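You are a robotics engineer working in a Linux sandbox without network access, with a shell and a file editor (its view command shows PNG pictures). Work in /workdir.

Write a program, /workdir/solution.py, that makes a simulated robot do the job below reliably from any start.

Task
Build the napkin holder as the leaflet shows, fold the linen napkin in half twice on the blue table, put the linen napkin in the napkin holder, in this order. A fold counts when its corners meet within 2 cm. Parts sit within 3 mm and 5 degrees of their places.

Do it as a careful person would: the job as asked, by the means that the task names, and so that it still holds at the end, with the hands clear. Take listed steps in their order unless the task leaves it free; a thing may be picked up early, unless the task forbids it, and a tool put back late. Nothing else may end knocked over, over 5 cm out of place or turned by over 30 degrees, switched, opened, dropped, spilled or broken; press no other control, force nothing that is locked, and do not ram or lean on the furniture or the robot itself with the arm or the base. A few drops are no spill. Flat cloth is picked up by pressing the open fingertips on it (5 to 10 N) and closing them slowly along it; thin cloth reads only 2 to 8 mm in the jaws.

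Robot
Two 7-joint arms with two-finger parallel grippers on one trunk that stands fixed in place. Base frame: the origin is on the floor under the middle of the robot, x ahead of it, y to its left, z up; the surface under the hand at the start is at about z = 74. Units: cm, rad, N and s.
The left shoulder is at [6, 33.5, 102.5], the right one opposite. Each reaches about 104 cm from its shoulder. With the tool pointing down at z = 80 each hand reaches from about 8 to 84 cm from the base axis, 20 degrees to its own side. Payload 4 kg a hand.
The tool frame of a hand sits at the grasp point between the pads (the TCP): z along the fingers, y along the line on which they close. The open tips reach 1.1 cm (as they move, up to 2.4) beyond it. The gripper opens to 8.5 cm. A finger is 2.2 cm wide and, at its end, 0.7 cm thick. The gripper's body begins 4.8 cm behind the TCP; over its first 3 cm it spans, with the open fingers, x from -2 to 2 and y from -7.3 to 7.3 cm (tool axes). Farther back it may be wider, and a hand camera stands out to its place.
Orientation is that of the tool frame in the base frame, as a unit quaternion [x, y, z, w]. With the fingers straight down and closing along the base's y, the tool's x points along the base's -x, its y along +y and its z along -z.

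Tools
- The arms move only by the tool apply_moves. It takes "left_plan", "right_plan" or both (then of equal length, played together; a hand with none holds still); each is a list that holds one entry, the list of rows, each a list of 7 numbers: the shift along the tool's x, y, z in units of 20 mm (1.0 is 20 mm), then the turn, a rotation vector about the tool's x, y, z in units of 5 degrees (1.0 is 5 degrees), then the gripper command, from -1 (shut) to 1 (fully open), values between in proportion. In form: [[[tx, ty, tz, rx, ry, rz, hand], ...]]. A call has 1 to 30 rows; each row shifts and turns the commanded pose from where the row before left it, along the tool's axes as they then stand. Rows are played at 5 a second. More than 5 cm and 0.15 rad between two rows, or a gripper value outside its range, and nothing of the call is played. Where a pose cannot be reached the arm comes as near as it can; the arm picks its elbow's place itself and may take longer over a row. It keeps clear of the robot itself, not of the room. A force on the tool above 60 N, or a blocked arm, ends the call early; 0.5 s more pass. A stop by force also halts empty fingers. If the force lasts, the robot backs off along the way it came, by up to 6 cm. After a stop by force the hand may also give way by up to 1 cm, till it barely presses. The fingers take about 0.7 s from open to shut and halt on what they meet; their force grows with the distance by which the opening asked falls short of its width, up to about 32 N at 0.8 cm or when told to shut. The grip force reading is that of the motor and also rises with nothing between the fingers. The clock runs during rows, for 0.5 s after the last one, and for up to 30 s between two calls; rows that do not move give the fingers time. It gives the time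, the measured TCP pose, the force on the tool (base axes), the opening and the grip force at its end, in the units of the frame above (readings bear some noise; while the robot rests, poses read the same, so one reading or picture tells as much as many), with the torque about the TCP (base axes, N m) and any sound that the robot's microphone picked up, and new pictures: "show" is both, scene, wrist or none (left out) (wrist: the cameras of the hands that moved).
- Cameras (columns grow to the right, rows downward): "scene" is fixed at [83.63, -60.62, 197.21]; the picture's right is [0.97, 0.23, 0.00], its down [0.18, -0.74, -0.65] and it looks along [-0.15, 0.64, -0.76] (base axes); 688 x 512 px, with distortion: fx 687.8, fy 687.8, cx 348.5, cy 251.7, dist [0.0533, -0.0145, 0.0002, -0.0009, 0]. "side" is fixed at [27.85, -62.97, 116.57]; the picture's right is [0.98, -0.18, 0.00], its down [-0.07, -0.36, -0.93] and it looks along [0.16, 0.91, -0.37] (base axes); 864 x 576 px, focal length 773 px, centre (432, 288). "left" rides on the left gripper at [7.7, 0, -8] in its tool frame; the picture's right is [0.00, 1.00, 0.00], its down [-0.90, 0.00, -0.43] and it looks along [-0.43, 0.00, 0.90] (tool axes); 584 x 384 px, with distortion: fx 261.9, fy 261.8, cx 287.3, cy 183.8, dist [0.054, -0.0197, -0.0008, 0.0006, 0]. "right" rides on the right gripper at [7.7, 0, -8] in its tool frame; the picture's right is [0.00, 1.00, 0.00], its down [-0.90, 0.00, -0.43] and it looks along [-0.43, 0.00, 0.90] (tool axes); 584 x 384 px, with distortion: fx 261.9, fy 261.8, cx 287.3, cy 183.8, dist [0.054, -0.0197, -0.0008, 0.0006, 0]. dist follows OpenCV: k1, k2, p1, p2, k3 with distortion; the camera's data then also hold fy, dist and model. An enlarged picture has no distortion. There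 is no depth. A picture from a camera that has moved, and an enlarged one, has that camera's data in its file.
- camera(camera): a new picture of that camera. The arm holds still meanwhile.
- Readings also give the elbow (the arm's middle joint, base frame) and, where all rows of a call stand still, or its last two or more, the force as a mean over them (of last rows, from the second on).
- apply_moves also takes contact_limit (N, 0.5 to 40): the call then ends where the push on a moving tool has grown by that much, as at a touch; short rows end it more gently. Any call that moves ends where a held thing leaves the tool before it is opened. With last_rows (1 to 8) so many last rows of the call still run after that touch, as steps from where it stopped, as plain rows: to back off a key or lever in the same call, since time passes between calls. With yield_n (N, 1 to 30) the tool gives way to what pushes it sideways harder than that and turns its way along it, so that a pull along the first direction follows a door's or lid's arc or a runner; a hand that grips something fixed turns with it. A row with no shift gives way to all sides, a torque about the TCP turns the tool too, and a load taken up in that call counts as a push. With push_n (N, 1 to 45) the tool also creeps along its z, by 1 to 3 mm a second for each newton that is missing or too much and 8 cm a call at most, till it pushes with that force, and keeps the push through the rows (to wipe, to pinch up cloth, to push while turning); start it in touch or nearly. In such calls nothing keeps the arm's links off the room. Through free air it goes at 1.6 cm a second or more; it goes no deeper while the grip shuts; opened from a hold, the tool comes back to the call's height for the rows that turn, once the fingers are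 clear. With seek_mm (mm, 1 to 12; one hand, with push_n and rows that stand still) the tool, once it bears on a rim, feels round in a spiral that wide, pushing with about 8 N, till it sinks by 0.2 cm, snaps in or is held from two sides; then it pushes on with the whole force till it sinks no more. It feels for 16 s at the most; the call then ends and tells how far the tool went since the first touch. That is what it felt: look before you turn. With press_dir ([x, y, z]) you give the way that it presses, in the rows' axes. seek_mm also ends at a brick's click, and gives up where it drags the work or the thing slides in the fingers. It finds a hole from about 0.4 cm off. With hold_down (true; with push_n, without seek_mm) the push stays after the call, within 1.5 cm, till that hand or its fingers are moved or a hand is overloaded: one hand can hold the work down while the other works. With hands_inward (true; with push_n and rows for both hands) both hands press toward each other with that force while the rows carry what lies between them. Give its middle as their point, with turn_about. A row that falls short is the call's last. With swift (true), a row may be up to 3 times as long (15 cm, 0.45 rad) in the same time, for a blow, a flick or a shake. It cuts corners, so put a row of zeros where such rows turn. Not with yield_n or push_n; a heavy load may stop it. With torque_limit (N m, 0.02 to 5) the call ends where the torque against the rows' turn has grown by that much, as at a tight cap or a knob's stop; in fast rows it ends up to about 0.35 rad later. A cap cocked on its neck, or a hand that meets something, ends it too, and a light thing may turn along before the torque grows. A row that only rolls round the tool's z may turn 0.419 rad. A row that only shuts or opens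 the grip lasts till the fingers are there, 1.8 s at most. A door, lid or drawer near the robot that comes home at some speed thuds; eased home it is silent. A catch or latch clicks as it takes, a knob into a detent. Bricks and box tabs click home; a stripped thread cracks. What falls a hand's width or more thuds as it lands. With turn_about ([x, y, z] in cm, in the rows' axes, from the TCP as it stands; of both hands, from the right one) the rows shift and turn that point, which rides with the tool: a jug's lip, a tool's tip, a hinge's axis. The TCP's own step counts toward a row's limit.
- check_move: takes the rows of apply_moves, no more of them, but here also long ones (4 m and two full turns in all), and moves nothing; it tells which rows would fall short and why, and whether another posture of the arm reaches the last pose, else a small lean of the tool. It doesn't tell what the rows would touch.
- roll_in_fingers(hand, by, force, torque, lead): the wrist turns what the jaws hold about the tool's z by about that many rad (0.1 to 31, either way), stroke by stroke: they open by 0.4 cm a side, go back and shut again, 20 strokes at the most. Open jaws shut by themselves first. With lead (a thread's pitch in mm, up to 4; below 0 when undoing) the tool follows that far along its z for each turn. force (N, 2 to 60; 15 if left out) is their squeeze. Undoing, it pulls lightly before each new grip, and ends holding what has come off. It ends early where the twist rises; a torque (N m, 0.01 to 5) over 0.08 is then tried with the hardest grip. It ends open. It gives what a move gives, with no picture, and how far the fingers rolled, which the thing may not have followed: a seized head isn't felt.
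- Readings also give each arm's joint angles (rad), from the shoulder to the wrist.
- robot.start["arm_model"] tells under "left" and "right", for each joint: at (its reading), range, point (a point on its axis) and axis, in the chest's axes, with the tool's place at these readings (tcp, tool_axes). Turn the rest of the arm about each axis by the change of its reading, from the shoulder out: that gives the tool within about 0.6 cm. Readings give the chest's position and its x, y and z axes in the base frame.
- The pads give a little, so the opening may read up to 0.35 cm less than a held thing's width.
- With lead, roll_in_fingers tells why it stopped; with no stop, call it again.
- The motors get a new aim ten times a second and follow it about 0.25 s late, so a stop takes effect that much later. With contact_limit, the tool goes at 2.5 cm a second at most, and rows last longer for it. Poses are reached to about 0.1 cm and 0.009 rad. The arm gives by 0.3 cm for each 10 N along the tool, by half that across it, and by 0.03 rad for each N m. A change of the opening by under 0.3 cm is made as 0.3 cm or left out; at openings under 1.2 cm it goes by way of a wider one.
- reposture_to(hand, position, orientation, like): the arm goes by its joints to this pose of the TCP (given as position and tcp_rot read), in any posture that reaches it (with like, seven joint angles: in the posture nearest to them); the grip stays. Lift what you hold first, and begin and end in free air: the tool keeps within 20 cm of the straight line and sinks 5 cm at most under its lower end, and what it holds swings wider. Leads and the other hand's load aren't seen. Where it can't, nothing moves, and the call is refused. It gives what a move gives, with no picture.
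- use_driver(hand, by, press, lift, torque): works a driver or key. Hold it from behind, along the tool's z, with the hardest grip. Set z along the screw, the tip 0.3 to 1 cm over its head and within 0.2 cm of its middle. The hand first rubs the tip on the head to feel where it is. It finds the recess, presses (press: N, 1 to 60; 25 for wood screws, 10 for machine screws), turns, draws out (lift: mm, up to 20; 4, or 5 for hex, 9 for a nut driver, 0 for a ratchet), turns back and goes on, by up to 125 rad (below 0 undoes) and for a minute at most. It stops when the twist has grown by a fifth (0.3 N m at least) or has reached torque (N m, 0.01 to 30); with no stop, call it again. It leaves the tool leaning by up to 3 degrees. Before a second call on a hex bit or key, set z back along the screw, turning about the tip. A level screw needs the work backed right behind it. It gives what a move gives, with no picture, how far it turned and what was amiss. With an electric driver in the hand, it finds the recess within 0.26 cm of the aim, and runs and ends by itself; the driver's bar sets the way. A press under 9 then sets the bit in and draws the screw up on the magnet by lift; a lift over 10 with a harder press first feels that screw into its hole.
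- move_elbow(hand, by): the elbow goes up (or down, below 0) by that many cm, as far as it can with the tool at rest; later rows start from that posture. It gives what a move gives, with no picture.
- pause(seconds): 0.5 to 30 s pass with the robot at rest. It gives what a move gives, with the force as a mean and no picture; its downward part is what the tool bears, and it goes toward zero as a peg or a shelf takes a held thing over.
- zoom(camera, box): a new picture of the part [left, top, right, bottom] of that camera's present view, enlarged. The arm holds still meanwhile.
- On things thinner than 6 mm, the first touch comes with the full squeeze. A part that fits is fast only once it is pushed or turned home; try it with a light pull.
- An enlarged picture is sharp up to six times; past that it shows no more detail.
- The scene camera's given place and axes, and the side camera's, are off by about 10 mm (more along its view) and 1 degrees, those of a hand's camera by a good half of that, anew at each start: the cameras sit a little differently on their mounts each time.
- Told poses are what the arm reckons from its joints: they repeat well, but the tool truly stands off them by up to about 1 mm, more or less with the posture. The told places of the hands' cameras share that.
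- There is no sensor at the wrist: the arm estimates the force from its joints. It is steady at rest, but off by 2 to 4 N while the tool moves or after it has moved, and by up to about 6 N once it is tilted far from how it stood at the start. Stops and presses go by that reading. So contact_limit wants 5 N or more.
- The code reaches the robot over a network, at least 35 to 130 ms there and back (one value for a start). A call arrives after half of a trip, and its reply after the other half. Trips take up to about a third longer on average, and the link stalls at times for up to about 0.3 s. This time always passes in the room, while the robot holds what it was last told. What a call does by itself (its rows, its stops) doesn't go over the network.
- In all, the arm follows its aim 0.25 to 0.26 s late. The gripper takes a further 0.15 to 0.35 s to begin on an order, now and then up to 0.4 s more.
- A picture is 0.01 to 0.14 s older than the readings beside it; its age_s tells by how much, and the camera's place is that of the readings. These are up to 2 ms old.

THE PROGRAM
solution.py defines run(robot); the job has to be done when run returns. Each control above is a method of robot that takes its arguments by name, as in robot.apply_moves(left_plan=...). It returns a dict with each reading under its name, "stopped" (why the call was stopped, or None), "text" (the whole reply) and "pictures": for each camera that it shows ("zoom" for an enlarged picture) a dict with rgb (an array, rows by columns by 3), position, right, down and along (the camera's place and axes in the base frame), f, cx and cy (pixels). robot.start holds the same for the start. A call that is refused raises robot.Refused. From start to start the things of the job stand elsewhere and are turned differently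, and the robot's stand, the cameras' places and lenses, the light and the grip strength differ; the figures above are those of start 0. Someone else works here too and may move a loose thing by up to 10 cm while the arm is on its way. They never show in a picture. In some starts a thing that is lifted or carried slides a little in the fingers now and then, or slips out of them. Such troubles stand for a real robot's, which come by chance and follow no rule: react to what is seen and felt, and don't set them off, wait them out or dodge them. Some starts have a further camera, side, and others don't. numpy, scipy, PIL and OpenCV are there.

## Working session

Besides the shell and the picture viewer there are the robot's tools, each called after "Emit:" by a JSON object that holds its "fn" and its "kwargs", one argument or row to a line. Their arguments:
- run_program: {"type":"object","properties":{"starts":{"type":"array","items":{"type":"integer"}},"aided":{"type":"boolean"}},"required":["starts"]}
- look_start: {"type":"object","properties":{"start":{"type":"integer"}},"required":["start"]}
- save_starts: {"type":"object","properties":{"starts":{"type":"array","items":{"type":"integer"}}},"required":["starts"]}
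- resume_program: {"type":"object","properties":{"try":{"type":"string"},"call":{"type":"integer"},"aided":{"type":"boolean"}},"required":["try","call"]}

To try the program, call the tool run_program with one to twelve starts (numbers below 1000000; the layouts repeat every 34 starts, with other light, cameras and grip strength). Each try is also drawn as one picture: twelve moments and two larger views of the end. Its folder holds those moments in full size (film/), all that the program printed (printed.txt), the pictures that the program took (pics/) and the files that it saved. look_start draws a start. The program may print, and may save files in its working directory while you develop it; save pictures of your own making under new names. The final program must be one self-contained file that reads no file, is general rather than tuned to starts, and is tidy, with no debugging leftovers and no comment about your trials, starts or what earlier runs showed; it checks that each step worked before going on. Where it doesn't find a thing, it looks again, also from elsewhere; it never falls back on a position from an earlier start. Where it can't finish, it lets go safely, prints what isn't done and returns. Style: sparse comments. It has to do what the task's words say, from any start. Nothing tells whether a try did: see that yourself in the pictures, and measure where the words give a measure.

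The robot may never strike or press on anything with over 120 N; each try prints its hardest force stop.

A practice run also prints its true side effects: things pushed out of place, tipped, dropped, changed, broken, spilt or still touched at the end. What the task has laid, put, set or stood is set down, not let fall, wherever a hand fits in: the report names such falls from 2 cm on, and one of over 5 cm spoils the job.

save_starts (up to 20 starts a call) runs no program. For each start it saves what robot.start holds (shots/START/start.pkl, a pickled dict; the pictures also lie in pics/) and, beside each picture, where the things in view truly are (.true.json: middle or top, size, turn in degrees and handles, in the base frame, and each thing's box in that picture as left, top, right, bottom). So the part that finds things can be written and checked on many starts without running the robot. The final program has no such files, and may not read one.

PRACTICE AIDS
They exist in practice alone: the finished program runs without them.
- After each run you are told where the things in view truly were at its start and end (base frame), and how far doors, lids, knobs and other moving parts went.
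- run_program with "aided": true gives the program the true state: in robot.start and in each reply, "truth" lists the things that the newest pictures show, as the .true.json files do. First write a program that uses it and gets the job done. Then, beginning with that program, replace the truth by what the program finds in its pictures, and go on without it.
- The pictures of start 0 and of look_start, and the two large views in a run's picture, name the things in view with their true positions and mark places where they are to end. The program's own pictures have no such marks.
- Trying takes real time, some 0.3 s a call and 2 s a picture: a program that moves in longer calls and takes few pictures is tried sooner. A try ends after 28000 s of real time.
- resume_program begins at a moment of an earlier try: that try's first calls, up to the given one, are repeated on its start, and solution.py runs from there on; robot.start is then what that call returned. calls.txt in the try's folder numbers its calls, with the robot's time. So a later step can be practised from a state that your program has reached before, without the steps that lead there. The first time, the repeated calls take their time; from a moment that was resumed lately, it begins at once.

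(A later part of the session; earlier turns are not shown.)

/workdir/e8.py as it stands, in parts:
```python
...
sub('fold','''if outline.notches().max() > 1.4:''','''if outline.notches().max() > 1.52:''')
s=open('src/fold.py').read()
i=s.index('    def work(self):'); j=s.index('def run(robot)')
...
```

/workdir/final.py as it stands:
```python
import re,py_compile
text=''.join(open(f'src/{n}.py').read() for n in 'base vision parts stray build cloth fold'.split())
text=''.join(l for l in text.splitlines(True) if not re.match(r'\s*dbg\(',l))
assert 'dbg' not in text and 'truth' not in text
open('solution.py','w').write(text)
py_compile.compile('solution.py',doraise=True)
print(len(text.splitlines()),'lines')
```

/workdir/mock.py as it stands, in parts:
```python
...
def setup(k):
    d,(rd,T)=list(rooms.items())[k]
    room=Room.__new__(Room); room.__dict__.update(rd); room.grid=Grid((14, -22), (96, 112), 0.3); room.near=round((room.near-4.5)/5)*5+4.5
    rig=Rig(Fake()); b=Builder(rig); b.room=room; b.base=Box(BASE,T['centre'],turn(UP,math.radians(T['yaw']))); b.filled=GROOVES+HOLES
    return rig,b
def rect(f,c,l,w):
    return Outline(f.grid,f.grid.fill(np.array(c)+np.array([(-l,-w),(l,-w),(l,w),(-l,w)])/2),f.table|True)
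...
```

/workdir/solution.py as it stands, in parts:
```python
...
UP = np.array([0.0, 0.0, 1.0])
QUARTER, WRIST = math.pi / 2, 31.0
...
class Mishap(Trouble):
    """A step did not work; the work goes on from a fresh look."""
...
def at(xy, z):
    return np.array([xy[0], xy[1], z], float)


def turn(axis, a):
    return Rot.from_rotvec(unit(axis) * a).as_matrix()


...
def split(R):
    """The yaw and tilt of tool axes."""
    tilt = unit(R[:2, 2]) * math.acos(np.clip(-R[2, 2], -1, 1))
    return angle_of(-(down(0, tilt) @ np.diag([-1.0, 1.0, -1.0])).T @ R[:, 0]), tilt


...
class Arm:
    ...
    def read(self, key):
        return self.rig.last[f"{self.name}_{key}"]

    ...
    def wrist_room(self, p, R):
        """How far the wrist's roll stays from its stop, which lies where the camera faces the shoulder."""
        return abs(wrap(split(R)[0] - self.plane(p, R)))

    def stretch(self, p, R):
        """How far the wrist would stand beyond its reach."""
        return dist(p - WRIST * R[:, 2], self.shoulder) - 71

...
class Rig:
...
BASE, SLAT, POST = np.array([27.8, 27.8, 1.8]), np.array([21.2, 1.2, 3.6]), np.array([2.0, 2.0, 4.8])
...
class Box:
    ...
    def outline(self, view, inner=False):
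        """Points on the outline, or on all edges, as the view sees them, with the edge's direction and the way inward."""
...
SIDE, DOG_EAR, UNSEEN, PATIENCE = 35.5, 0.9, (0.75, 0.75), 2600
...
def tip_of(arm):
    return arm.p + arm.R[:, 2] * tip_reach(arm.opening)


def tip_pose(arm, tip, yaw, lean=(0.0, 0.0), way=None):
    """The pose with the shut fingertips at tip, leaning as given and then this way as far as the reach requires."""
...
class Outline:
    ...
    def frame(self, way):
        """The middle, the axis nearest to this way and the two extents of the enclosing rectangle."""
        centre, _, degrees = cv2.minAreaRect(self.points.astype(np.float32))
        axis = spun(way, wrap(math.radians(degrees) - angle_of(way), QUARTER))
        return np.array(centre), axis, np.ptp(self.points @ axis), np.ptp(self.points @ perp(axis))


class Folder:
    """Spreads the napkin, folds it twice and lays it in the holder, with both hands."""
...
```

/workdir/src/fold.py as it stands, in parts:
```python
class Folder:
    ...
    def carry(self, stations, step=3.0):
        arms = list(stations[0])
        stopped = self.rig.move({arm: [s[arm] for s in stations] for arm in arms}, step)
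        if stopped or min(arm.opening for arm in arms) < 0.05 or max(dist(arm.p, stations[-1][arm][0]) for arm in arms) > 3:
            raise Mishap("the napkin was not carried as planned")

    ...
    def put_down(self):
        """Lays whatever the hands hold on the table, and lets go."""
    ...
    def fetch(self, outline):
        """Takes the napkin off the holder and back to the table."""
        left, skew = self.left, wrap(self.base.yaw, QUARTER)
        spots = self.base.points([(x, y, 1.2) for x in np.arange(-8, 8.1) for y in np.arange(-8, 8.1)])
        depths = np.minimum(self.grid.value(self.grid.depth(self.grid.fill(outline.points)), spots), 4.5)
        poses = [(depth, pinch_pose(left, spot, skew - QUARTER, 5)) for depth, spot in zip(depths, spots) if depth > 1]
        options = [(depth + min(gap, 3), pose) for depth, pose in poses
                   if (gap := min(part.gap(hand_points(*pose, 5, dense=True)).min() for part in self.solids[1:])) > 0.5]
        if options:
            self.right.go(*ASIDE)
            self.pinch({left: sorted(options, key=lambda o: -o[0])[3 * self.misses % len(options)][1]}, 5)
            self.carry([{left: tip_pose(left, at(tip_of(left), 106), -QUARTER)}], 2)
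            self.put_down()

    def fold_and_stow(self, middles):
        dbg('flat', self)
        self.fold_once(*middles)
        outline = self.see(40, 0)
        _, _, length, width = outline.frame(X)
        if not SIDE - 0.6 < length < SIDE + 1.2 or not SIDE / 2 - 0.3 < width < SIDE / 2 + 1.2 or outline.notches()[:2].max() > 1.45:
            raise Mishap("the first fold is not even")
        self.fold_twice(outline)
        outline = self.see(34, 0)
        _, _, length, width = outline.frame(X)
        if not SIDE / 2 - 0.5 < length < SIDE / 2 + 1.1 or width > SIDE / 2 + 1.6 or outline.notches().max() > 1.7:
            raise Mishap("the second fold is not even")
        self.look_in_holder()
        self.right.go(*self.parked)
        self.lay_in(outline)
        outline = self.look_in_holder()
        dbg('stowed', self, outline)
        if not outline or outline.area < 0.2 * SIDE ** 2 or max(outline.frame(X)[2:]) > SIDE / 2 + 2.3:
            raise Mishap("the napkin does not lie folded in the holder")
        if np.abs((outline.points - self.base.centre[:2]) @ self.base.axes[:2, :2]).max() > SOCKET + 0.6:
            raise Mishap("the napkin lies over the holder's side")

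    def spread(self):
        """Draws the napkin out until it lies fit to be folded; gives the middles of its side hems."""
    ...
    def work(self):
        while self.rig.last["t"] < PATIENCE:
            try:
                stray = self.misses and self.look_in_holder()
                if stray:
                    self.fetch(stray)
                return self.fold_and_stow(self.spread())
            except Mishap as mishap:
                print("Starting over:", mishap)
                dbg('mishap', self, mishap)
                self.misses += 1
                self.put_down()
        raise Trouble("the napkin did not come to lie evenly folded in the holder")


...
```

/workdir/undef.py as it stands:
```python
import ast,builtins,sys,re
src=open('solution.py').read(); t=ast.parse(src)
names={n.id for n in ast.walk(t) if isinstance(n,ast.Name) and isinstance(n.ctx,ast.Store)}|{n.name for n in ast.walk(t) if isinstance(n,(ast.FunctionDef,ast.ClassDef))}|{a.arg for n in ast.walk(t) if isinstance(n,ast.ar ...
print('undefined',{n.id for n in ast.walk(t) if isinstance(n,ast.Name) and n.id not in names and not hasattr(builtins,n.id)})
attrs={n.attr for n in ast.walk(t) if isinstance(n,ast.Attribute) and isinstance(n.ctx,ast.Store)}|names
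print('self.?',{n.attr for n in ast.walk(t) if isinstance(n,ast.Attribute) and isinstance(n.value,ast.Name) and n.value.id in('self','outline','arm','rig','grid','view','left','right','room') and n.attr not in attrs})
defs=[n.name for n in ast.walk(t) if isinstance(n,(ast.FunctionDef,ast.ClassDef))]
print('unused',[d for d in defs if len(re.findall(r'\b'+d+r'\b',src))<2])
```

```bash
cd /workdir && cp -r src src_bak_080 && grep -h "stowed" runs/06[2-9]*/log.txt runs/07*/log.txt | grep F2 | python3 -c "
import sys,re
for l in sys.stdin:
    m=re.search(r'area (\S+) size (\S+) (\S+).*F2 max (\S+)',l)
    if m and max(float(m[2]),float(m[3]))>18.6: print(m[4],'l',m[2],'w',m[3])
" | sort -n
python3 - <<'E'
p='src/fold.py'; s=open(p).read()
def rep(a,b):
    global s
    assert s.count(a)==1,a
    s=s.replace(a,b)
rep('''        if not outline or outline.area < 0.2 * SIDE ** 2 or max(outline.frame(X)[2:]) > SIDE / 2 + 2.3:
            raise Mishap("the napkin does not lie folded in the holder")
''','''        if not outline or outline.area < 0.2 * SIDE ** 2:
            raise Mishap("the napkin does not lie folded in the holder")
        _, _, length, width = outline.frame(X)
        if length > SIDE / 2 + 1.4 or width > SIDE / 2 + 1.15:
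            raise Mishap("a layer of the napkin stands out in the holder")
''')
rep('''"""Takes the napkin off the holder and back to the table."""''','''"""Takes the napkin off the holder and back to the table; tells whether there was room to pinch it."""''')
rep('''            self.carry([{left: tip_pose(left, at(tip_of(left), 106), -QUARTER)}], 2)
            self.put_down()
''','''            self.carry([{left: tip_pose(left, at(tip_of(left), z), -QUARTER)} for z in (96, 114)], 2)
            self.put_down()
        return bool(options)
''')
rep('''                if stray:
                    self.fetch(stray)
                return self.fold_and_stow(self.spread())
''','''                if not (stray and self.fetch(stray)):
                    return self.fold_and_stow(self.spread())
''')
open(p,'w').write(s)
E
python3 final.py && python3 undef.py; diff solution.py solution_080.py; cat mock.py | head -60; sed -n 95,222p solution.py
```

```text
1.4 l 18.61 w 17.84
1.5 l 18.01 w 19.30
1.8 l 18.61 w 18.09
2.0 l 18.94 w 17.31
2.6 l 18.22 w 19.02
3.9 l 18.12 w 18.93
1876 lines
undefined set()
self.? set()
unused []
1786c1786
<         """Takes the napkin off the holder and back to the table; tells whether there was room to pinch it."""
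---
>         """Takes the napkin off the holder and back to the table."""
1796c1796
<             self.carry([{left: tip_pose(left, at(tip_of(left), z), -QUARTER)} for z in (96, 114)], 2)
---
>             self.carry([{left: tip_pose(left, at(tip_of(left), 106), -QUARTER)}], 2)
1798d1797
<         return bool(options)
1815c1814
<         if not outline or outline.area < 0.2 * SIDE ** 2:
---
>         if not outline or outline.area < 0.2 * SIDE ** 2 or max(outline.frame(X)[2:]) > SIDE / 2 + 2.3:
1817,1819d1815
<         _, _, length, width = outline.frame(X)
<         if length > SIDE / 2 + 1.4 or width > SIDE / 2 + 1.15:
<             raise Mishap("a layer of the napkin stands out in the holder")
1852,1853c1848,1850
<                 if not (stray and self.fetch(stray)):
<                     return self.fold_and_stow(self.spread())
---
>                 if stray:
>                     self.fetch(stray)
>                 return self.fold_and_stow(self.spread())
import sys,pickle,os
os.makedirs('/tmp/mock',exist_ok=True); src=open('solution.py').read(); rooms=pickle.load(open('rooms.pkl','rb')); os.chdir('/tmp/mock')
exec(src)
VERBOSE=False
class Fake:
    def __init__(s):
        s.start={'t':0,'text':'','stopped':None}
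        for n,p in (('left',[41,45,109]),('right',[37,0,107])):
            s.start.update({n+'_position':p,n+'_tcp_rot':Rot.from_matrix(down(-2)).as_quat(),n+'_ft_force':[0,0,0],n+'_gripper_width':8.5,n+'_grip_force':0,n+'_joint angles':[0]*7})
        s.s=dict(s.start); s.least=0.3
    def apply_moves(s,**kw):
        for n in ('left','right'):
            if n+'_plan' in kw:
                rows=kw[n+'_plan'][0]; assert 1<=len(rows)<=30
                p=np.array(s.s[n+'_position'],float); R=Rot.from_quat(s.s[n+'_tcp_rot']).as_matrix()
                for r in rows:
                    r=np.array(r); assert np.linalg.norm(r[:3])*2<=5.001 and np.linalg.norm(r[3:6])*math.radians(5)<=0.1501,r
                    p=p+R@r[:3]*2; R=R@Rot.from_rotvec(r[3:6]*math.radians(5)).as_matrix()
                s.s.update({n+'_position':p,n+'_tcp_rot':Rot.from_matrix(R).as_quat(),n+'_gripper_width':max((r[6]+1)*4.25,s.least)})
                a=Arm(None,n); s.s[n+'_joint angles']=[0]*6+[(a.unwound(p,R)-a.plane(p,R)+math.pi)*a.roll_sign]
        s.s['t']+=len(rows)*0.2+0.6
        if 'right_position' in s.s:
            g=apart(*[(np.array(s.s[n+'_position'],float),Rot.from_quat(s.s[n+'_tcp_rot']).as_matrix()) for n in ('left','right')])
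            if g<1 and VERBOSE: print('apart',round(g,1),[x.name+':'+str(x.lineno) for x in traceback.extract_stack()[-7:-4]])
        return dict(s.s)
    def pause(s,seconds): return dict(s.s)
def setup(k):
    d,(rd,T)=list(rooms.items())[k]
    room=Room.__new__(Room); room.__dict__.update(rd); room.grid=Grid((14, -22), (96, 112), 0.3); room.near=round((room.near-4.5)/5)*5+4.5
    rig=Rig(Fake()); b=Builder(rig); b.room=room; b.base=Box(BASE,T['centre'],turn(UP,math.radians(T['yaw']))); b.filled=GROOVES+HOLES
    return rig,b
def rect(f,c,l,w):
    return Outline(f.grid,f.grid.fill(np.array(c)+np.array([(-l,-w),(l,-w),(l,w),(-l,w)])/2),f.table|True)
Arm.look=lambda s:None
class Arm:
    def __init__(self, rig, name):
        self.rig, self.name = rig, name
        self.width = 8.5
        self.shoulder = np.array([6.0, 33.5 if name == "left" else -33.5, 102.5])
        self.roll_sign = -1 if name == "left" else 1
        self.fix, self.cast = np.zeros(6), None

    def read(self, key):
        return self.rig.last[f"{self.name}_{key}"]

    p = property(lambda self: np.array(self.read("position"), float))
    R = property(lambda self: Rot.from_quat(self.read("tcp_rot")).as_matrix())
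    q = property(lambda self: np.array(self.read("joint angles"), float))
    force = property(lambda self: np.array(self.read("ft_force"), float))
    opening = property(lambda self: float(self.read("gripper_width")))

    def rows(self, poses):
        p, R, out = self.p, self.R, []
        for pn, Rn, w in poses:
            shift, spin = capped(R.T @ (pn - p), 4.9), capped(rotvec(R.T @ Rn), 0.148)
            out.append([*map(float, shift / 2), *map(float, spin / math.radians(5)), float(np.clip(w / 4.25 - 1, -1, 1))])
            p, R = p + R @ shift, R @ Rot.from_rotvec(spin).as_matrix()
        return out

    def bearing(self, p):
        return angle_of(np.asarray(p)[:2] - self.shoulder[:2])

    def plane(self, p, R):
        """The direction from the shoulder to the wrist."""
        return self.bearing(p - WRIST * R[:, 2])

    def wrist_room(self, p, R):
        """How far the wrist's roll stays from its stop, which lies where the camera faces the shoulder."""
        return abs(wrap(split(R)[0] - self.plane(p, R)))

    def stretch(self, p, R):
        """How far the wrist would stand beyond its reach."""
        return dist(p - WRIST * R[:, 2], self.shoulder) - 71

    def bend(self, p, R):
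        """How far the wrist would be bent, with the elbow up."""
        d = p - WRIST * R[:, 2] - self.shoulder
        length = np.linalg.norm(d)
        rise = math.asin(d[2] / length) - math.acos(np.clip((length ** 2 - 782) / (62.9 * length), -1, 1))
        return math.acos(at(unit(d[:2]) * math.cos(rise), math.sin(rise)) @ R[:, 2])

    def look(self):
        picture = self.rig.call("camera", camera=self.name)["pictures"][self.name]
        if self.cast is None:
            self.cast = View(picture, self.fix, self.opening).colour_cast()
        return View(picture, self.fix, self.opening, self.cast)

    def unwound(self, p, R):
        return self.plane(p, R) + (split(R)[0] - self.plane(p, R)) % (2 * math.pi) - 2 * math.pi

    def legs(self, goals, level=False):
        """Straight legs through the goals, rolling the way the wrist can; level keeps a held thing level."""
        p, R, out = self.p, self.R, []
        yaw, tilt = split(R)
        mid = self.plane(p, R) - math.pi + self.q[6] * self.roll_sign
        yaw = mid + wrap(yaw - mid)
        for pn, Rn in goals:
            pn, Rn = (p if pn is None else np.asarray(pn, float)), (R if Rn is None else Rn)
            change, bend = self.unwound(pn, Rn) - yaw, split(Rn)[1] - tilt
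            if abs(wrap(change)) < 0.05 and dist(p, pn) < 12:
                change = wrap(change)
            out.append(Leg(p, pn - p, yaw, change, tilt, bend, level))
            p, R, yaw, tilt = pn, Rn, yaw + change, tilt + bend
        return out

    def go(self, p=None, R=None, width=None, step=4.5, spin=0.14, **kw):
        if width is not None:
            self.width = width
        return self.via([(p, R)], step, spin, **kw)

    def via(self, goals, step=4.5, spin=0.14, level=False, **kw):
        return self.rig.move({self: goals}, step, spin, level, **kw)

    def push(self, force, rows=4, **kw):
        return self.rig.play({self: [(self.p, self.R, self.width)] * rows}, push_n=force, press_dir=[*map(float, -self.R[2])], **kw)

    def grip(self, width, rows=1, **kw):
        widths = np.linspace(self.width, width, rows + 1)[1:]
        return self.rig.play({self: [(self.p, self.R, w) for w in widths]}, **kw)


class Rig:
    def __init__(self, robot):
        self.robot = robot
        self.last = dict(robot.start)
        self.left, self.right = Arm(self, "left"), Arm(self, "right")

    def call(self, name, **kw):
        try:
            reply = getattr(self.robot, name)(**kw)
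        except self.robot.Refused as refusal:
            raise Mishap(f"a call was refused: {refusal}") from refusal
        self.last.update(reply)
        return reply

    def move(self, goals, step=4.5, spin=0.14, level=False, **kw):
        """Moves one or both hands through their goals, in step with each other."""
        paths = {arm: [] for arm in goals}
        for k, legs in enumerate(zip(*(arm.legs(g, level) for arm, g in goals.items()))):
            if k == 0 or any(leg.length > 0.2 or leg.angle > 0.002 for leg in legs):
                n = max(1, math.ceil(max(max(leg.length / step, leg.angle / spin) for leg in legs)))
                for arm, leg in zip(goals, legs):
                    paths[arm] += [(*leg.pose(t), arm.width) for t in np.arange(1, n + 1) / n]
        return self.play(paths, **kw)

    def play(self, paths, **kw):
        """Plays pose lists for one or both arms, going on after a row that fell short; gives the reason for a stop, if any."""
        n, done, shortfalls = max(map(len, paths.values())), 0, 0
        paths = {a: ps + [ps[-1]] * (n - len(ps)) for a, ps in paths.items()}
        while done < n:
            size = math.ceil((n - done) / math.ceil((n - done) / 30))
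            reply = self.call("apply_moves", **{f"{a.name}_plan": [a.rows(ps[done:done + size])] for a, ps in paths.items()}, **kw)
            short = re.search(r"\(row (\d+):.*short by", reply["text"])
            done, shortfalls = done + (int(short[1]) if short else size), shortfalls + bool(short)
            for a, ps in paths.items():
                a.width = ps[done - 1][2]
            if reply["stopped"] or shortfalls > 5:
                return reply["stopped"] or "out of reach"
        return None


TABLE = 74.0
```

```bash
cd /workdir && cp solution.py solution_081.py && cat > t57.py <<'E'
exec(open('mock.py').read())
import time
for k in (0,3,7,11):
    rig,b=setup(k); b.base=Box(BASE,(b.room.near+21,3,74.9),turn(UP,math.pi+0.02)); b.loose=[]
    f=Folder(b); o=rect(f,b.base.centre[:2]+(1,1),18.2,19.4)
    mv=Rig.move
    def move(self,goals,*a,**kw):
        r=mv(self,goals,*a,**kw)
        if k==0: print({x.name:(tip_of(x).round(1).tolist(),round(x.stretch(x.p,x.R),1),round(float(np.linalg.norm(split(x.R)[1])),2),round(x.wrist_room(x.p,x.R),2),x.opening) for x in goals})
        return r
    Rig.move=move
    t=time.time(); print(k,b.room.near,f.fetch(o),round(time.time()-t,1),f.where); Rig.move=mv
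E
python3 t57.py
```

```text
{'right': ([26.0, -34.0, 106.9], -29.4, 0.0, 2.48, 8.5)}
{'left': ([59.4, 9.1, 78.6], -11.6, 0.0, 1.12, 5.0)}
{'left': ([59.4, 9.1, 76.4], -11.9, 0.0, 1.12, 5.0)}
{'left': ([59.4, 9.1, 114.0], -1.5, 0.16, 1.14, 0.3)}
{'right': ([26.0, -34.0, 112.7], -23.1, 0.0, 2.48, 4.0)}
{'right': ([26.0, -34.0, 105.7], -29.4, 0.0, 2.48, 4.0)}
{'left': ([59.4, 9.1, 114.0], -1.5, 0.16, 1.14, 0.3)}
{'left': ([46.5, 48.2, 122.0], -4.5, 0.08, 2.35, 0.3)}
{'left': ([49.5, 48.2, 96.0], -17.8, 0.0, 2.33, 0.3)}
{'left': ([56.5, 48.2, 77.0], -17.8, 0.0, 2.28, 0.3)}
{'left': ([50.5, 48.2, 93.2], -18.4, 0.0, 2.32, 4.0)}
0 34.5 True 0.2 [50.5        42.17520142]
3 29.5 True 0.2 [45.5        42.17520142]
7 24.5 True 0.2 [40.5        42.17520142]
11 34.5 True 0.2 [50.5        42.17520142]
```

Emit:
{"fn": "run_program", "kwargs": {
  "starts": [228,229,230,231,232,233,234,235,236,237,238,239],
  "aided": false
}}

```text
start 228: the program ran to its end; ended at 680 s after 352 calls; force stops 0; side effects: none; picture: runs/081_start228/film.png
truly, at the start (base frame, cm): napkin holder middle [57.5, 13.7, 74.9], turned -97.0 degrees; corner post middle [40.0, 39.2, 76.4], turned -173.0 degrees; corner post middle [46.8, 62.6, 76.4], turned -84.0 degrees; corner post middle [48.0, 45.9, 76.4], turned -159.0 degrees; corner post middle [64.0, 38.3, 76.4], turned 135.0 degrees; side slat middle [52.5, 43.2, 75.8], turned -85.0 degrees; side slat middle [57.1, 49.3, 75.8], turned 89.0 degrees; side slat middle [70.7, 49.1, 75.8], turned -101.0 degrees; linen napkin middle [53.5, 73.3, 76.2], its own corners [[54.8, 72.5, 74.1], [59.4, 64.7, 74.6], [59.6, 71.3, 78.5], [42.8, 84.0, 74.1]], 22% lying open; blue table top [68.5, 49.0, 74.0], turned 180.0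 degrees; napkin holder top [57.5, 13.7, 75.8], turned -97.0 degrees; leaflet middle [86.1, 50.9, 87.3], turned -94.0 degrees
truly, at the end (base frame, cm): napkin holder middle [57.3, 4.9, 74.9], turned -90.0 degrees; corner post middle [45.1, 17.1, 77.0], turned -180.0 degrees; corner post middle [45.1, -7.3, 77.0], turned -90.0 degrees; corner post middle [69.4, 17.2, 77.0], turned -180.0 degrees; corner post middle [69.5, -7.2, 77.0], turned -180.0 degrees; side slat middle [57.3, -7.3, 76.7], turned 0.0 degrees; side slat middle [57.2, 17.1, 76.7], turned -180.0 degrees; side slat middle [69.5, 5.0, 76.7], turned -90.0 degrees; linen napkin middle [58.0, 6.1, 76.0], its own corners [[66.4, 14.4, 76.3], [67.3, 13.6, 75.9], [67.0, 13.9, 76.1], [66.5, 14.0, 76.1]], 26% lying open; blue table top [68.5, 49.0, 74.0], turned 180.0 degrees; napkin holder top [57.3, 4.9, 75.8], turned -90.0 degrees; leaflet middle [86.1, 50.9, 87.3], turned -94.0 degrees
The holder is built, and the napkin lies in it, folded twice.

start 229: the program ran to its end; ended at 684 s after 331 calls; force stops 0; side effects: none; picture: runs/081_start229/film.png
truly, at the start (base frame, cm): napkin holder middle [52.5, 7.8, 74.9], turned 92.0 degrees; corner post middle [69.0, 63.0, 76.4], turned 11.0 degrees; corner post middle [49.6, 50.2, 76.4], turned 30.0 degrees; corner post middle [49.1, 63.2, 76.4], turned -106.0 degrees; corner post middle [54.6, 54.0, 76.4], turned 4.0 degrees; side slat middle [47.1, 30.9, 75.8], turned 177.0 degrees; side slat middle [62.5, 39.7, 75.8], turned -92.0 degrees; side slat middle [69.3, 43.3, 75.8], turned 100.0 degrees; linen napkin middle [59.2, 75.6, 76.3], its own corners [[60.0, 72.8, 74.1], [66.2, 68.7, 74.1], [68.3, 74.2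, 77.5], [45.7, 83.7, 74.1]], 23% lying open; blue table top [68.5, 49.0, 74.0], turned 180.0 degrees; napkin holder top [52.5, 7.8, 75.8], turned 92.0 degrees
truly, at the end (base frame, cm): napkin holder middle [52.2, 5.1, 74.9], turned 91.0 degrees; corner post middle [64.6, -6.9, 77.0], turned 1.0 degrees; corner post middle [39.9, 17.2, 77.0], turned 1.0 degrees; corner post middle [40.2, -7.2, 77.0], turned -179.0 degrees; corner post middle [64.2, 17.5, 77.0], turned 1.0 degrees; side slat middle [52.1, 17.3, 76.7], turned -179.0 degrees; side slat middle [40.0, 5.0, 76.7], turned -89.0 degrees; side slat middle [52.4, -7.1, 76.7], turned -179.0 degrees; linen napkin middle [53.6, 6.0, 76.0], its own corners [[62.3, 14.3, 75.9], [62.4, 14.0, 76.1], [62.3, 13.6, 76.3], [62.3, 13.3, 76.5]], 26% lying open; blue table top [68.5, 49.0, 74.0], turned 180.0 degrees; napkin holder top [52.2, 5.1, 75.8], turned 91.0 degrees; leaflet middle [85.4, 42.6, 87.3], turned -92.0 degrees
truly, parts that move: radio volume knob turns from 0 (shut) to 270 (open) degrees: 0 at the start, 0 to 0 on the way, 0 at the end
The holder is built, and the napkin lies in it, folded twice.

start 230: the program ran to its end; ended at 744 s after 368 calls; force stops 0; side effects: none; picture: runs/081_start230/film.png
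truly, at the start (base frame, cm): napkin holder middle [53.8, 7.7, 74.9], turned -74.0 degrees; corner post middle [38.8, 49.2, 76.4], turned 45.0 degrees; corner post middle [50.8, 49.8, 76.4], turned 179.0 degrees; corner post middle [46.5, 36.8, 76.4], turned -7.0 degrees; corner post middle [53.1, 53.9, 76.4], turned -21.0 degrees; side slat middle [56.0, 39.9, 75.8], turned -91.0 degrees; side slat middle [61.4, 42.6, 75.8], turned -90.0 degrees; side slat middle [71.3, 44.1, 75.8], turned 99.0 degrees; linen napkin middle [55.8, 75.1, 76.1], its own corners [[54.2, 72.6, 74.0], [59.4, 65.9, 74.5], [63.1, 72.4, 78.4], [47.1, 88.3, 74.1]], 24% lying open; blue table top [68.5, 44.0, 74.0], turned 180.0 degrees; napkin holder top [53.8, 7.7, 75.8], turned -74.0 degrees
truly, at the end (base frame, cm): napkin holder middle [54.7, 2.8, 74.9], turned -88.0 degrees; corner post middle [66.3, 15.5, 77.0], turned 2.0 degrees; corner post middle [43.0, -9.9, 77.0], turned -178.0 degrees; corner post middle [42.0, 14.5, 77.0], turned 2.0 degrees; corner post middle [67.4, -8.9, 77.0], turned -88.0 degrees; side slat middle [55.2, -9.4, 76.7], turned -178.0 degrees; side slat middle [66.9, 3.3, 76.7], turned -87.0 degrees; side slat middle [54.2, 14.9, 76.7], turned 2.0 degrees; linen napkin middle [55.8, 3.8, 76.0], its own corners [[63.8, 11.6, 76.3], [64.7, 12.2, 75.9], [64.3, 11.9, 76.0], [64.0, 11.7, 76.2]], 26% lying open; blue table top [68.5, 44.0, 74.0], turned 180.0 degrees; napkin holder top [54.7, 2.8, 75.8], turned -88.0 degrees; leaflet middle [87.1, 34.8, 87.3], turned -89.0 degrees
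truly, parts that move: radio volume knob turns from 0 (shut) to 270 (open) degrees: 0 at the start, 0 to 0 on the way, 0 at the end
The holder is built, and the napkin lies in it, folded twice.

start 231: the program ran to its end; ended at 636 s after 316 calls; force stops 0; side effects: none; picture: runs/081_start231/film.png
truly, at the start (base frame, cm): napkin holder middle [43.9, 13.1, 74.9], turned -117.0 degrees; corner post middle [30.8, 56.5, 76.4], turned -78.0 degrees; corner post middle [30.5, 36.5, 76.4], turned -36.0 degrees; corner post middle [33.4, 64.0, 76.4], turned 119.0 degrees; corner post middle [39.1, 60.0, 76.4], turned -13.0 degrees; side slat middle [43.2, 53.6, 75.8], turned -86.0 degrees; side slat middle [48.9, 56.4, 75.8], turned -100.0 degrees; side slat middle [57.6, 60.2, 75.8], turned -79.0 degrees; linen napkin middle [40.7, 84.2, 75.8], its own corners [[42.9, 82.4, 74.0], [49.6, 78.5, 74.6], [47.5, 84.4, 77.3], [26.2, 91.2, 74.4]], 25% lying open; blue table top [58.5, 54.0, 74.0], turned 180.0 degrees; napkin holder top [43.9, 13.1, 75.8], turned -117.0 degrees
truly, at the end (base frame, cm): napkin holder middle [42.2, 7.8, 74.9], turned -95.0 degrees; corner post middle [55.5, 18.8, 77.0], turned -95.0 degrees; corner post middle [28.9, -3.2, 77.0], turned -5.0 degrees; corner post middle [53.2, -5.5, 77.0], turned 175.0 degrees; corner post middle [31.2, 21.1, 77.0], turned -5.0 degrees; side slat middle [43.3, 19.9, 76.7], turned -5.0 degrees; side slat middle [54.3, 6.6, 76.7], turned -95.0 degrees; side slat middle [41.0, -4.4, 76.7], turned -5.0 degrees; linen napkin middle [43.5, 9.6, 76.0], its own corners [[52.7, 17.0, 76.0], [53.0, 16.4, 76.0], [52.7, 16.7, 76.4], [53.2, 16.7, 75.9]], 26% lying open; blue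 table top [58.5, 54.0, 74.0], turned 180.0 degrees; napkin holder top [42.2, 7.8, 75.8], turned -95.0 degrees; leaflet middle [77.4, 44.5, 87.3], turned -87.0 degrees
The holder is built, and the napkin lies in it, folded twice.

start 232: the program ran to its end; ended at 801 s after 394 calls; force stops 0; side effects: none; picture: runs/081_start232/film.png
truly, at the start (base frame, cm): napkin holder middle [52.6, 3.5, 74.9], turned 85.0 degrees; corner post middle [61.9, 59.3, 76.4], turned 17.0 degrees; corner post middle [41.5, 27.3, 76.4], turned 25.0 degrees; corner post middle [59.5, 23.3, 76.4], turned -21.0 degrees; corner post middle [46.3, 29.7, 76.4], turned 143.0 degrees; side slat middle [45.2, 43.3, 75.8], turned -78.0 degrees; side slat middle [60.6, 38.1, 75.8], turned -123.0 degrees; side slat middle [37.7, 57.2, 75.8], turned 80.0 degrees; linen napkin middle [54.7, 71.0, 76.0], its own corners [[56.5, 67.1, 74.1], [63.2, 64.0, 74.9], [61.3, 74.0, 76.3], [41.0, 74.4, 74.1]], 22% lying open; blue table top [68.5, 44.0, 74.0], turned -180.0 degrees; napkin holder top [52.6, 3.5, 75.8], turned 85.0 degrees
truly, at the end (base frame, cm): napkin holder middle [52.5, 2.4, 74.9], turned 86.0 degrees; corner post middle [63.9, -10.5, 77.0], turned -4.0 degrees; corner post middle [41.2, 15.5, 77.0], turned -4.0 degrees; corner post middle [65.5, 13.8, 77.0], turned -4.0 degrees; corner post middle [39.5, -8.9, 77.0], turned 86.0 degrees; side slat middle [51.6, -9.7, 76.7], turned -4.0 degrees; side slat middle [53.3, 14.6, 76.7], turned 176.0 degrees; side slat middle [40.3, 3.3, 76.7], turned 86.0 degrees; linen napkin middle [53.2, 3.0, 76.1], its own corners [[62.6, 10.3, 76.1], [62.1, 10.6, 76.2], [62.2, 10.8, 76.3], [62.4, 10.6,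 76.1]], 26% lying open; blue table top [68.5, 44.0, 74.0], turned -180.0 degrees; napkin holder top [52.5, 2.4, 75.8], turned 86.0 degrees
Starting over: the napkin was not carried as planned
The holder is built, and the napkin lies in it, folded twice.

start 233: the program ran to its end; ended at 598 s after 307 calls; force stops 0; side effects: none; picture: runs/081_start233/film.png
truly, at the start (base frame, cm): napkin holder middle [48.6, 16.3, 74.9], turned -88.0 degrees; corner post middle [39.7, 36.4, 76.4], turned 44.0 degrees; corner post middle [41.4, 56.9, 76.4], turned 11.0 degrees; corner post middle [44.0, 49.6, 76.4], turned 15.0 degrees; corner post middle [37.6, 51.1, 76.4], turned 47.0 degrees; side slat middle [50.8, 43.2, 75.8], turned -80.0 degrees; side slat middle [57.7, 46.8, 75.8], turned -81.0 degrees; side slat middle [64.0, 47.8, 75.8], turned -93.0 degrees; linen napkin middle [45.7, 75.9, 75.8], its own corners [[47.5, 73.3, 74.2], [54.6, 71.8, 75.0], [43.6, 68.2, 74.1], [32.1, 80.5, 74.4]], 26% lying open; blue table top [63.5, 49.0, 74.0], turned 180.0 degrees; napkin holder top [48.6, 16.3, 75.8], turned -88.0 degrees
truly, at the end (base frame, cm): napkin holder middle [48.7, 5.2, 74.9], turned -90.0 degrees; corner post middle [61.1, -6.9, 77.0], turned 90.0 degrees; corner post middle [36.6, -7.0, 77.0], turned 0.0 degrees; corner post middle [36.5, 17.4, 77.0], turned 0.0 degrees; corner post middle [60.8, 17.5, 77.0], turned 0.0 degrees; side slat middle [48.8, -6.9, 76.7], turned 0.0 degrees; side slat middle [48.7, 17.4, 76.7], turned 0.0 degrees; side slat middle [60.9, 5.3, 76.7], turned -89.0 degrees; linen napkin middle [49.4, 6.1, 76.0], its own corners [[58.3, 13.8, 76.2], [58.4, 13.7, 76.1], [58.1, 14.1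, 76.0], [58.1, 14.4, 75.9]], 26% lying open; blue table top [63.5, 49.0, 74.0], turned 180.0 degrees; napkin holder top [48.7, 5.2, 75.8], turned -90.0 degrees; leaflet middle [80.0, 31.2, 87.3], turned -85.0 degrees
truly, parts that move: radio volume knob turns from 0 (shut) to 270 (open) degrees: 0 at the start, 0 to 0 on the way, 0 at the end
The holder is built, and the napkin lies in it, folded twice.

start 234: the program ran to its end; ended at 689 s after 342 calls; force stops 0; side effects: none; picture: runs/081_start234/film.png
truly, at the start (base frame, cm): napkin holder middle [55.1, 15.8, 74.9], turned -96.0 degrees; corner post middle [58.3, 44.8, 76.4], turned 157.0 degrees; corner post middle [57.5, 35.9, 76.4], turned 176.0 degrees; corner post middle [38.9, 45.1, 76.4], turned 153.0 degrees; corner post middle [43.8, 41.0, 76.4], turned -49.0 degrees; side slat middle [50.4, 44.4, 75.8], turned -101.0 degrees; side slat middle [43.5, 60.9, 75.8], turned 86.0 degrees; side slat middle [66.2, 46.0, 75.8], turned -75.0 degrees; linen napkin middle [57.6, 80.6, 76.6], its own corners [[61.2, 78.8, 74.1], [67.4, 75.7, 74.7], [62.7, 84.3, 80.6], [45.2, 82.7, 74.1]], 19% lying open; blue table top [68.5, 49.0, 74.0], turned 180.0 degrees; napkin holder top [55.1, 15.8, 75.8], turned -96.0 degrees
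truly, at the end (base frame, cm): napkin holder middle [54.7, 5.0, 74.9], turned -90.0 degrees; corner post middle [42.6, 17.3, 77.0], turned 180.0 degrees; corner post middle [42.5, -7.1, 77.0], turned 180.0 degrees; corner post middle [66.9, 17.3, 77.0], turned 90.0 degrees; corner post middle [67.0, -7.1, 77.0], turned -90.0 degrees; side slat middle [54.7, 17.3, 76.7], turned -180.0 degrees; side slat middle [66.9, 5.1, 76.7], turned 90.0 degrees; side slat middle [54.7, -7.1, 76.7], turned 0.0 degrees; linen napkin middle [55.7, 6.1, 76.1], its own corners [[64.1, 14.0, 77.0], [64.6, 13.9, 75.9], [64.3, 13.9, 76.0], [64.2, 14.0, 76.0]], 26% lying open; blue table top [68.5, 49.0, 74.0], turned 180.0 degrees; napkin holder top [54.7, 5.0, 75.8], turned -90.0 degrees; leaflet middle [82.8, 42.4, 87.3], turned -91.0 degrees
truly, parts that move: radio volume knob turns from 0 (shut) to 270 (open) degrees: 0 at the start, 0 to 0 on the way, 0 at the end
The holder is built, and the napkin lies in it, folded twice.

start 235: the program ran to its end; ended at 2620 s after 1237 calls; force stops 0; side effects: none; picture: runs/081_start235/film.png
truly, at the start (base frame, cm): napkin holder middle [47.4, 19.9, 74.9], turned -88.0 degrees; corner post middle [36.0, 55.2, 76.4], turned -133.0 degrees; corner post middle [34.8, 64.1, 76.4], turned -40.0 degrees; corner post middle [55.3, 43.4, 76.4], turned 180.0 degrees; corner post middle [43.2, 47.9, 76.4], turned -112.0 degrees; side slat middle [38.0, 69.6, 75.8], turned 4.0 degrees; side slat middle [30.0, 51.3, 75.8], turned 88.0 degrees; side slat middle [53.2, 57.2, 75.8], turned 52.0 degrees; linen napkin middle [44.7, 81.0, 76.0], its own corners [[46.5, 77.1, 74.1], [53.3, 74.0, 74.9], [51.3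, 84.0, 76.3], [31.0, 84.4, 74.1]], 22% lying open; blue table top [58.5, 54.0, 74.0], turned 180.0 degrees; napkin holder top [47.4, 19.9, 75.8], turned -88.0 degrees; leaflet middle [76.6, 46.5, 87.3], turned -89.0 degrees
truly, at the end (base frame, cm): napkin holder middle [47.5, 10.4, 74.9], turned -90.0 degrees; corner post middle [59.8, -1.7, 77.0], turned -180.0 degrees; corner post middle [59.6, 22.7, 77.0], turned -90.0 degrees; corner post middle [35.3, -1.8, 77.0], turned -180.0 degrees; corner post middle [35.3, 22.6, 77.0], turned -90.0 degrees; side slat middle [47.5, -1.7, 76.7], turned 0.0 degrees; side slat middle [59.7, 10.5, 76.7], turned 90.0 degrees; side slat middle [47.5, 22.6, 76.7], turned 0.0 degrees; linen napkin middle [44.8, 46.9, 74.2], its own corners [[26.4, 30.9, 75.1], [55.0, 31.6, 74.5], [57.7, 62.9, 75.8], [28.9, 65.8, 74.1]], 90% lying open; blue table top [58.5, 54.0, 74.0], turned 180.0 degrees; napkin holder top [47.5, 10.4, 75.8], turned -90.0 degrees; leaflet middle [76.6, 46.5, 87.3], turned -89.0 degrees
truly, parts that move: radio volume knob turns from 0 (shut) to 270 (open) degrees: 0 at the start, 0 to 0 on the way, 0 at the end
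Starting over: the napkin's end could not be taken
Starting over: the first fold is not even
Starting over: the napkin was not carried as planned
Starting over: the napkin was not carried as planned
Starting over: the napkin was not carried as planned
Starting over: the napkin was not carried as planned
Starting over: a pinch came up empty
Starting over: the napkin was not carried as planned
Starting over: the napkin was not carried as planned
Starting over: a pinch came up empty
Starting over: a pinch came up empty
Stopped, because the napkin did not come to lie flat. Not done: folding the napkin and putting it in.

start 236: the program ran to its end; ended at 812 s after 401 calls; force stops 0; side effects: none; picture: runs/081_start236/film.png
truly, at the start (base frame, cm): napkin holder middle [55.1, 9.1, 74.9], turned 15.0 degrees; corner post middle [45.9, 42.2, 76.4], turned 120.0 degrees; corner post middle [60.3, 40.8, 76.4], turned -67.0 degrees; corner post middle [57.3, 45.7, 76.4], turned 23.0 degrees; corner post middle [42.2, 53.4, 76.4], turned -117.0 degrees; side slat middle [36.2, 55.8, 75.8], turned 92.0 degrees; side slat middle [55.9, 33.1, 75.8], turned -176.0 degrees; side slat middle [70.5, 46.7, 75.8], turned -83.0 degrees; linen napkin middle [56.4, 73.7, 75.8], its own corners [[56.8, 71.7, 74.1], [62.5, 64.9, 74.6], [54.7, 67.5, 74.7], [45.9, 85.0, 74.4]], 24% lying open; blue table top [68.5, 49.0, 74.0], turned 180.0 degrees; napkin holder top [55.1, 9.1, 75.8], turned 15.0 degrees
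truly, at the end (base frame, cm): napkin holder middle [55.5, 6.4, 74.9], turned 4.0 degrees; corner post middle [42.5, 17.8, 77.0], turned 94.0 degrees; corner post middle [68.5, -4.9, 77.0], turned -86.0 degrees; corner post middle [44.2, -6.6, 77.0], turned 4.0 degrees; corner post middle [66.9, 19.4, 77.0], turned -176.0 degrees; side slat middle [43.4, 5.6, 76.7], turned 94.0 degrees; side slat middle [54.8, 18.5, 76.7], turned -176.0 degrees; side slat middle [67.7, 7.2, 76.7], turned -86.0 degrees; linen napkin middle [56.6, 7.8, 76.1], its own corners [[64.6, 15.4, 76.6], [65.2, 16.3, 75.9], [64.4, 17.2, 76.0], [64.9, 15.5, 76.2]], 27% lying open; blue table top [68.5, 49.0, 74.0], turned 180.0 degrees; napkin holder top [55.5, 6.4, 75.8], turned 4.0 degrees; leaflet middle [86.5, 29.7, 87.3], turned -84.0 degrees
truly, parts that move: radio volume knob turns from 0 (shut) to 270 (open) degrees: 0 at the start, 0 to 0 on the way, 0 at the end
Starting over: a pinch came up empty
Starting over: a pinch came up empty
The holder is built, and the napkin lies in it, folded twice.

start 237: the program ran to its end; ended at 768 s after 380 calls; force stops 0; side effects: none; picture: runs/081_start237/film.png
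truly, at the start (base frame, cm): napkin holder middle [53.6, 3.5, 74.9], turned 15.0 degrees; corner post middle [39.9, 31.8, 76.4], turned -111.0 degrees; corner post middle [50.4, 59.3, 76.4], turned 177.0 degrees; corner post middle [51.1, 28.2, 76.4], turned -33.0 degrees; corner post middle [47.6, 38.5, 76.4], turned -146.0 degrees; side slat middle [55.0, 46.3, 75.8], turned -95.0 degrees; side slat middle [61.7, 36.5, 75.8], turned -97.0 degrees; side slat middle [67.7, 45.1, 75.8], turned -99.0 degrees; linen napkin middle [57.6, 72.1, 75.8], its own corners [[59.8, 70.4, 74.9], [65.8, 66.8, 75.0], [54.2, 63.5, 74.1], [45.7, 81.2, 74.3]], 28% lying open; blue table top [68.5, 44.0, 74.0], turned 180.0 degrees; napkin holder top [53.6, 3.5, 75.8], turned 15.0 degrees
truly, at the end (base frame, cm): napkin holder middle [53.6, 1.3, 74.9], turned 4.0 degrees; corner post middle [65.0, 14.3, 77.0], turned -176.0 degrees; corner post middle [42.3, -11.7, 77.0], turned -176.0 degrees; corner post middle [40.6, 12.6, 77.0], turned 4.0 degrees; corner post middle [66.6, -10.1, 77.0], turned -176.0 degrees; side slat middle [65.8, 2.1, 76.7], turned -86.0 degrees; side slat middle [41.5, 0.5, 76.7], turned -86.0 degrees; side slat middle [52.9, 13.4, 76.7], turned -176.0 degrees; linen napkin middle [54.7, 2.3, 76.0], its own corners [[62.4, 10.4, 76.5], [63.1, 11.2, 75.9], [62.8, 10.7, 76.0], [62.7, 10.5, 76.1]], 26% lying open; blue table top [68.5, 44.0, 74.0], turned 180.0 degrees; napkin holder top [53.6, 1.3, 75.8], turned 4.0 degrees; leaflet middle [87.8, 41.3, 87.3], turned -95.0 degrees
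The holder is built, and the napkin lies in it, folded twice.

start 238: the program ran to its end; ended at 866 s after 400 calls; force stops 0; side effects: none; picture: runs/081_start238/film.png
truly, at the start (base frame, cm): napkin holder middle [56.6, 6.3, 74.9], turned -6.0 degrees; corner post middle [38.2, 51.1, 76.4], turned 84.0 degrees; corner post middle [47.1, 35.6, 76.4], turned -125.0 degrees; corner post middle [53.5, 60.1, 76.4], turned 125.0 degrees; corner post middle [42.2, 47.5, 76.4], turned -111.0 degrees; side slat middle [56.8, 28.4, 75.8], turned -163.0 degrees; side slat middle [47.7, 41.4, 75.8], turned 179.0 degrees; side slat middle [65.4, 47.4, 75.8], turned -89.0 degrees; linen napkin middle [57.0, 71.2, 76.2], its own corners [[57.9, 68.5, 74.6], [64.5, 63.5, 74.9], [65.4, 71.6, 77.6], [42.3, 77.5, 74.2]], 24% lying open; blue table top [68.5, 49.0, 74.0], turned 180.0 degrees; napkin holder top [56.6, 6.3, 75.8], turned -6.0 degrees
truly, at the end (base frame, cm): napkin holder middle [56.5, 6.4, 74.9], turned -7.0 degrees; corner post middle [42.8, -4.1, 77.0], turned 83.0 degrees; corner post middle [45.9, 20.1, 77.0], turned -97.0 degrees; corner post middle [67.0, -7.2, 77.0], turned 83.0 degrees; corner post middle [70.1, 17.0, 77.0], turned -98.0 degrees; side slat middle [68.6, 4.9, 76.7], turned -97.0 degrees; side slat middle [58.0, 18.5, 76.7], turned 173.0 degrees; side slat middle [44.4, 8.0, 76.7], turned -97.0 degrees; linen napkin middle [57.3, 6.8, 76.0], its own corners [[66.9, 13.6, 75.9], [67.0, 13.2, 75.9], [66.8, 13.9, 76.8], [66.9, 13.8, 76.3]], 26% lying open; blue table top [68.5, 49.0, 74.0], turned 180.0 degrees; napkin holder top [56.5, 6.4, 75.8], turned -7.0 degrees; leaflet middle [82.6, 46.7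, 87.3], turned -85.0 degrees
truly, parts that move: radio volume knob turns from 0 (shut) to 270 (open) degrees: 0 at the start, 0 to 0 on the way, 0 at the end
The holder is built, and the napkin lies in it, folded twice.

start 239: the program ran to its end; ended at 955 s after 455 calls; force stops 0; side effects: none; picture: runs/081_start239/film.png
truly, at the start (base frame, cm): napkin holder middle [52.7, 14.7, 74.9], turned -83.0 degrees; corner post middle [71.6, 42.9, 76.4], turned -47.0 degrees; corner post middle [45.4, 62.6, 76.4], turned -75.0 degrees; corner post middle [49.8, 35.0, 76.4], turned -155.0 degrees; corner post middle [42.7, 48.8, 76.4], turned 73.0 degrees; side slat middle [51.8, 51.8, 75.8], turned -96.0 degrees; side slat middle [59.0, 46.3, 75.8], turned -75.0 degrees; side slat middle [66.7, 59.6, 75.8], turned -93.0 degrees; linen napkin middle [60.6, 77.9, 76.3], its own corners [[62.2, 74.8, 74.3], [63.0, 66.6, 74.1], [67.4, 72.1, 79.4], [46.5, 84.6, 74.1]], 24% lying open; blue table top [68.5, 49.0, 74.0], turned 180.0 degrees; napkin holder top [52.7, 14.7, 75.8], turned -83.0 degrees
truly, at the end (base frame, cm): napkin holder middle [52.9, 5.0, 74.9], turned -89.0 degrees; corner post middle [64.9, 17.3, 77.0], turned -89.0 degrees; corner post middle [40.8, -7.4, 77.0], turned -89.0 degrees; corner post middle [40.6, 17.0, 77.0], turned -179.0 degrees; corner post middle [65.3, -7.1, 77.0], turned 91.0 degrees; side slat middle [53.1, -7.2, 76.7], turned -179.0 degrees; side slat middle [65.1, 5.1, 76.7], turned -89.0 degrees; side slat middle [52.8, 17.2, 76.7], turned -179.0 degrees; linen napkin middle [54.1, 5.0, 76.2], its own corners [[61.5, 12.8, 76.2], [61.9, 12.2, 76.1], [62.9, 13.2, 75.9], [61.5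, 12.9, 76.3]], 26% lying open; blue table top [68.5, 49.0, 74.0], turned 180.0 degrees; napkin holder top [52.9, 5.0, 75.8], turned -89.0 degrees; leaflet middle [87.5, 43.7, 87.3], turned -87.0 degrees
truly, parts that move: radio volume knob turns from 0 (shut) to 270 (open) degrees: 0 at the start, 0 to 0 on the way, 0 at the end
Starting over: the napkin was not carried as planned
Starting over: the napkin was not carried as planned
The holder is built, and the napkin lies in it, folded twice.
```

```bash
cd /workdir && cmp solution.py runs/081_start239/solution.py && echo "same as tried" && grep -nE "dbg|truth|open\(|pickle|imwrite" solution.py; python3 - <<'E'
import numpy as np
K={228:[[66.4,14.4,76.3],[67.3,13.6,75.9],[67.0,13.9,76.1],[66.5,14.0,76.1]],229:[[62.3,14.3,75.9],[62.4,14.0,76.1],[62.3,13.6,76.3],[62.3,13.3,76.5]],230:[[63.8,11.6,76.3],[64.7,12.2,75.9],[64.3,11.9,76.0],[64.0,11.7,76.2]],231:[[52.7,17.0,76.0],[53.0,16.4,76.0],[52.7,16.7,76.4],[53.2,16.7,75.9]],232:[[62.6,10.3,76.1],[62.1,10.6,76.2],[62.2,10.8,76.3],[62.4,10.6,76.1]],233:[[58.3,13.8,76.2],[58.4,13.7,76.1],[58.1,14.1,76.0],[58.1,14.4,75.9]],234:[[64.1,14.0,77.0],[64.6,13.9,75.9],[64.3,13.9,76.0],[64.2,14.0,76.0]],236:[[64.6,15.4,76.6],[65.2,16.3,75.9],[64.4,17.2,76.0],[64.9,15.5,76.2]],237:[[62.4,10.4,76.5],[63.1,11.2,75.9],[62.8,10.7,76.0],[62.7,10.5,76.1]],238:[[66.9,13.6,75.9],[67.0,13.2,75.9],[66.8,13.9,76.8],[66.9,13.8,76.3]],239:[[61.5,12.8,76.2],[61.9,12.2,76.1],[62.9,13.2,75.9],[61.5,12.9,76.3]]}
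print({s:round(float(np.linalg.norm(np.array(k)[:,None]-k,axis=2).max()),2) for s,k in K.items()})
E
```

```text
same as tried
{228: 1.27, 229: 1.17, 230: 1.15, 231: 0.71, 232: 0.67, 233: 0.79, 234: 1.21, 236: 1.91, 237: 1.22, 238: 1.16, 239: 1.49}
```

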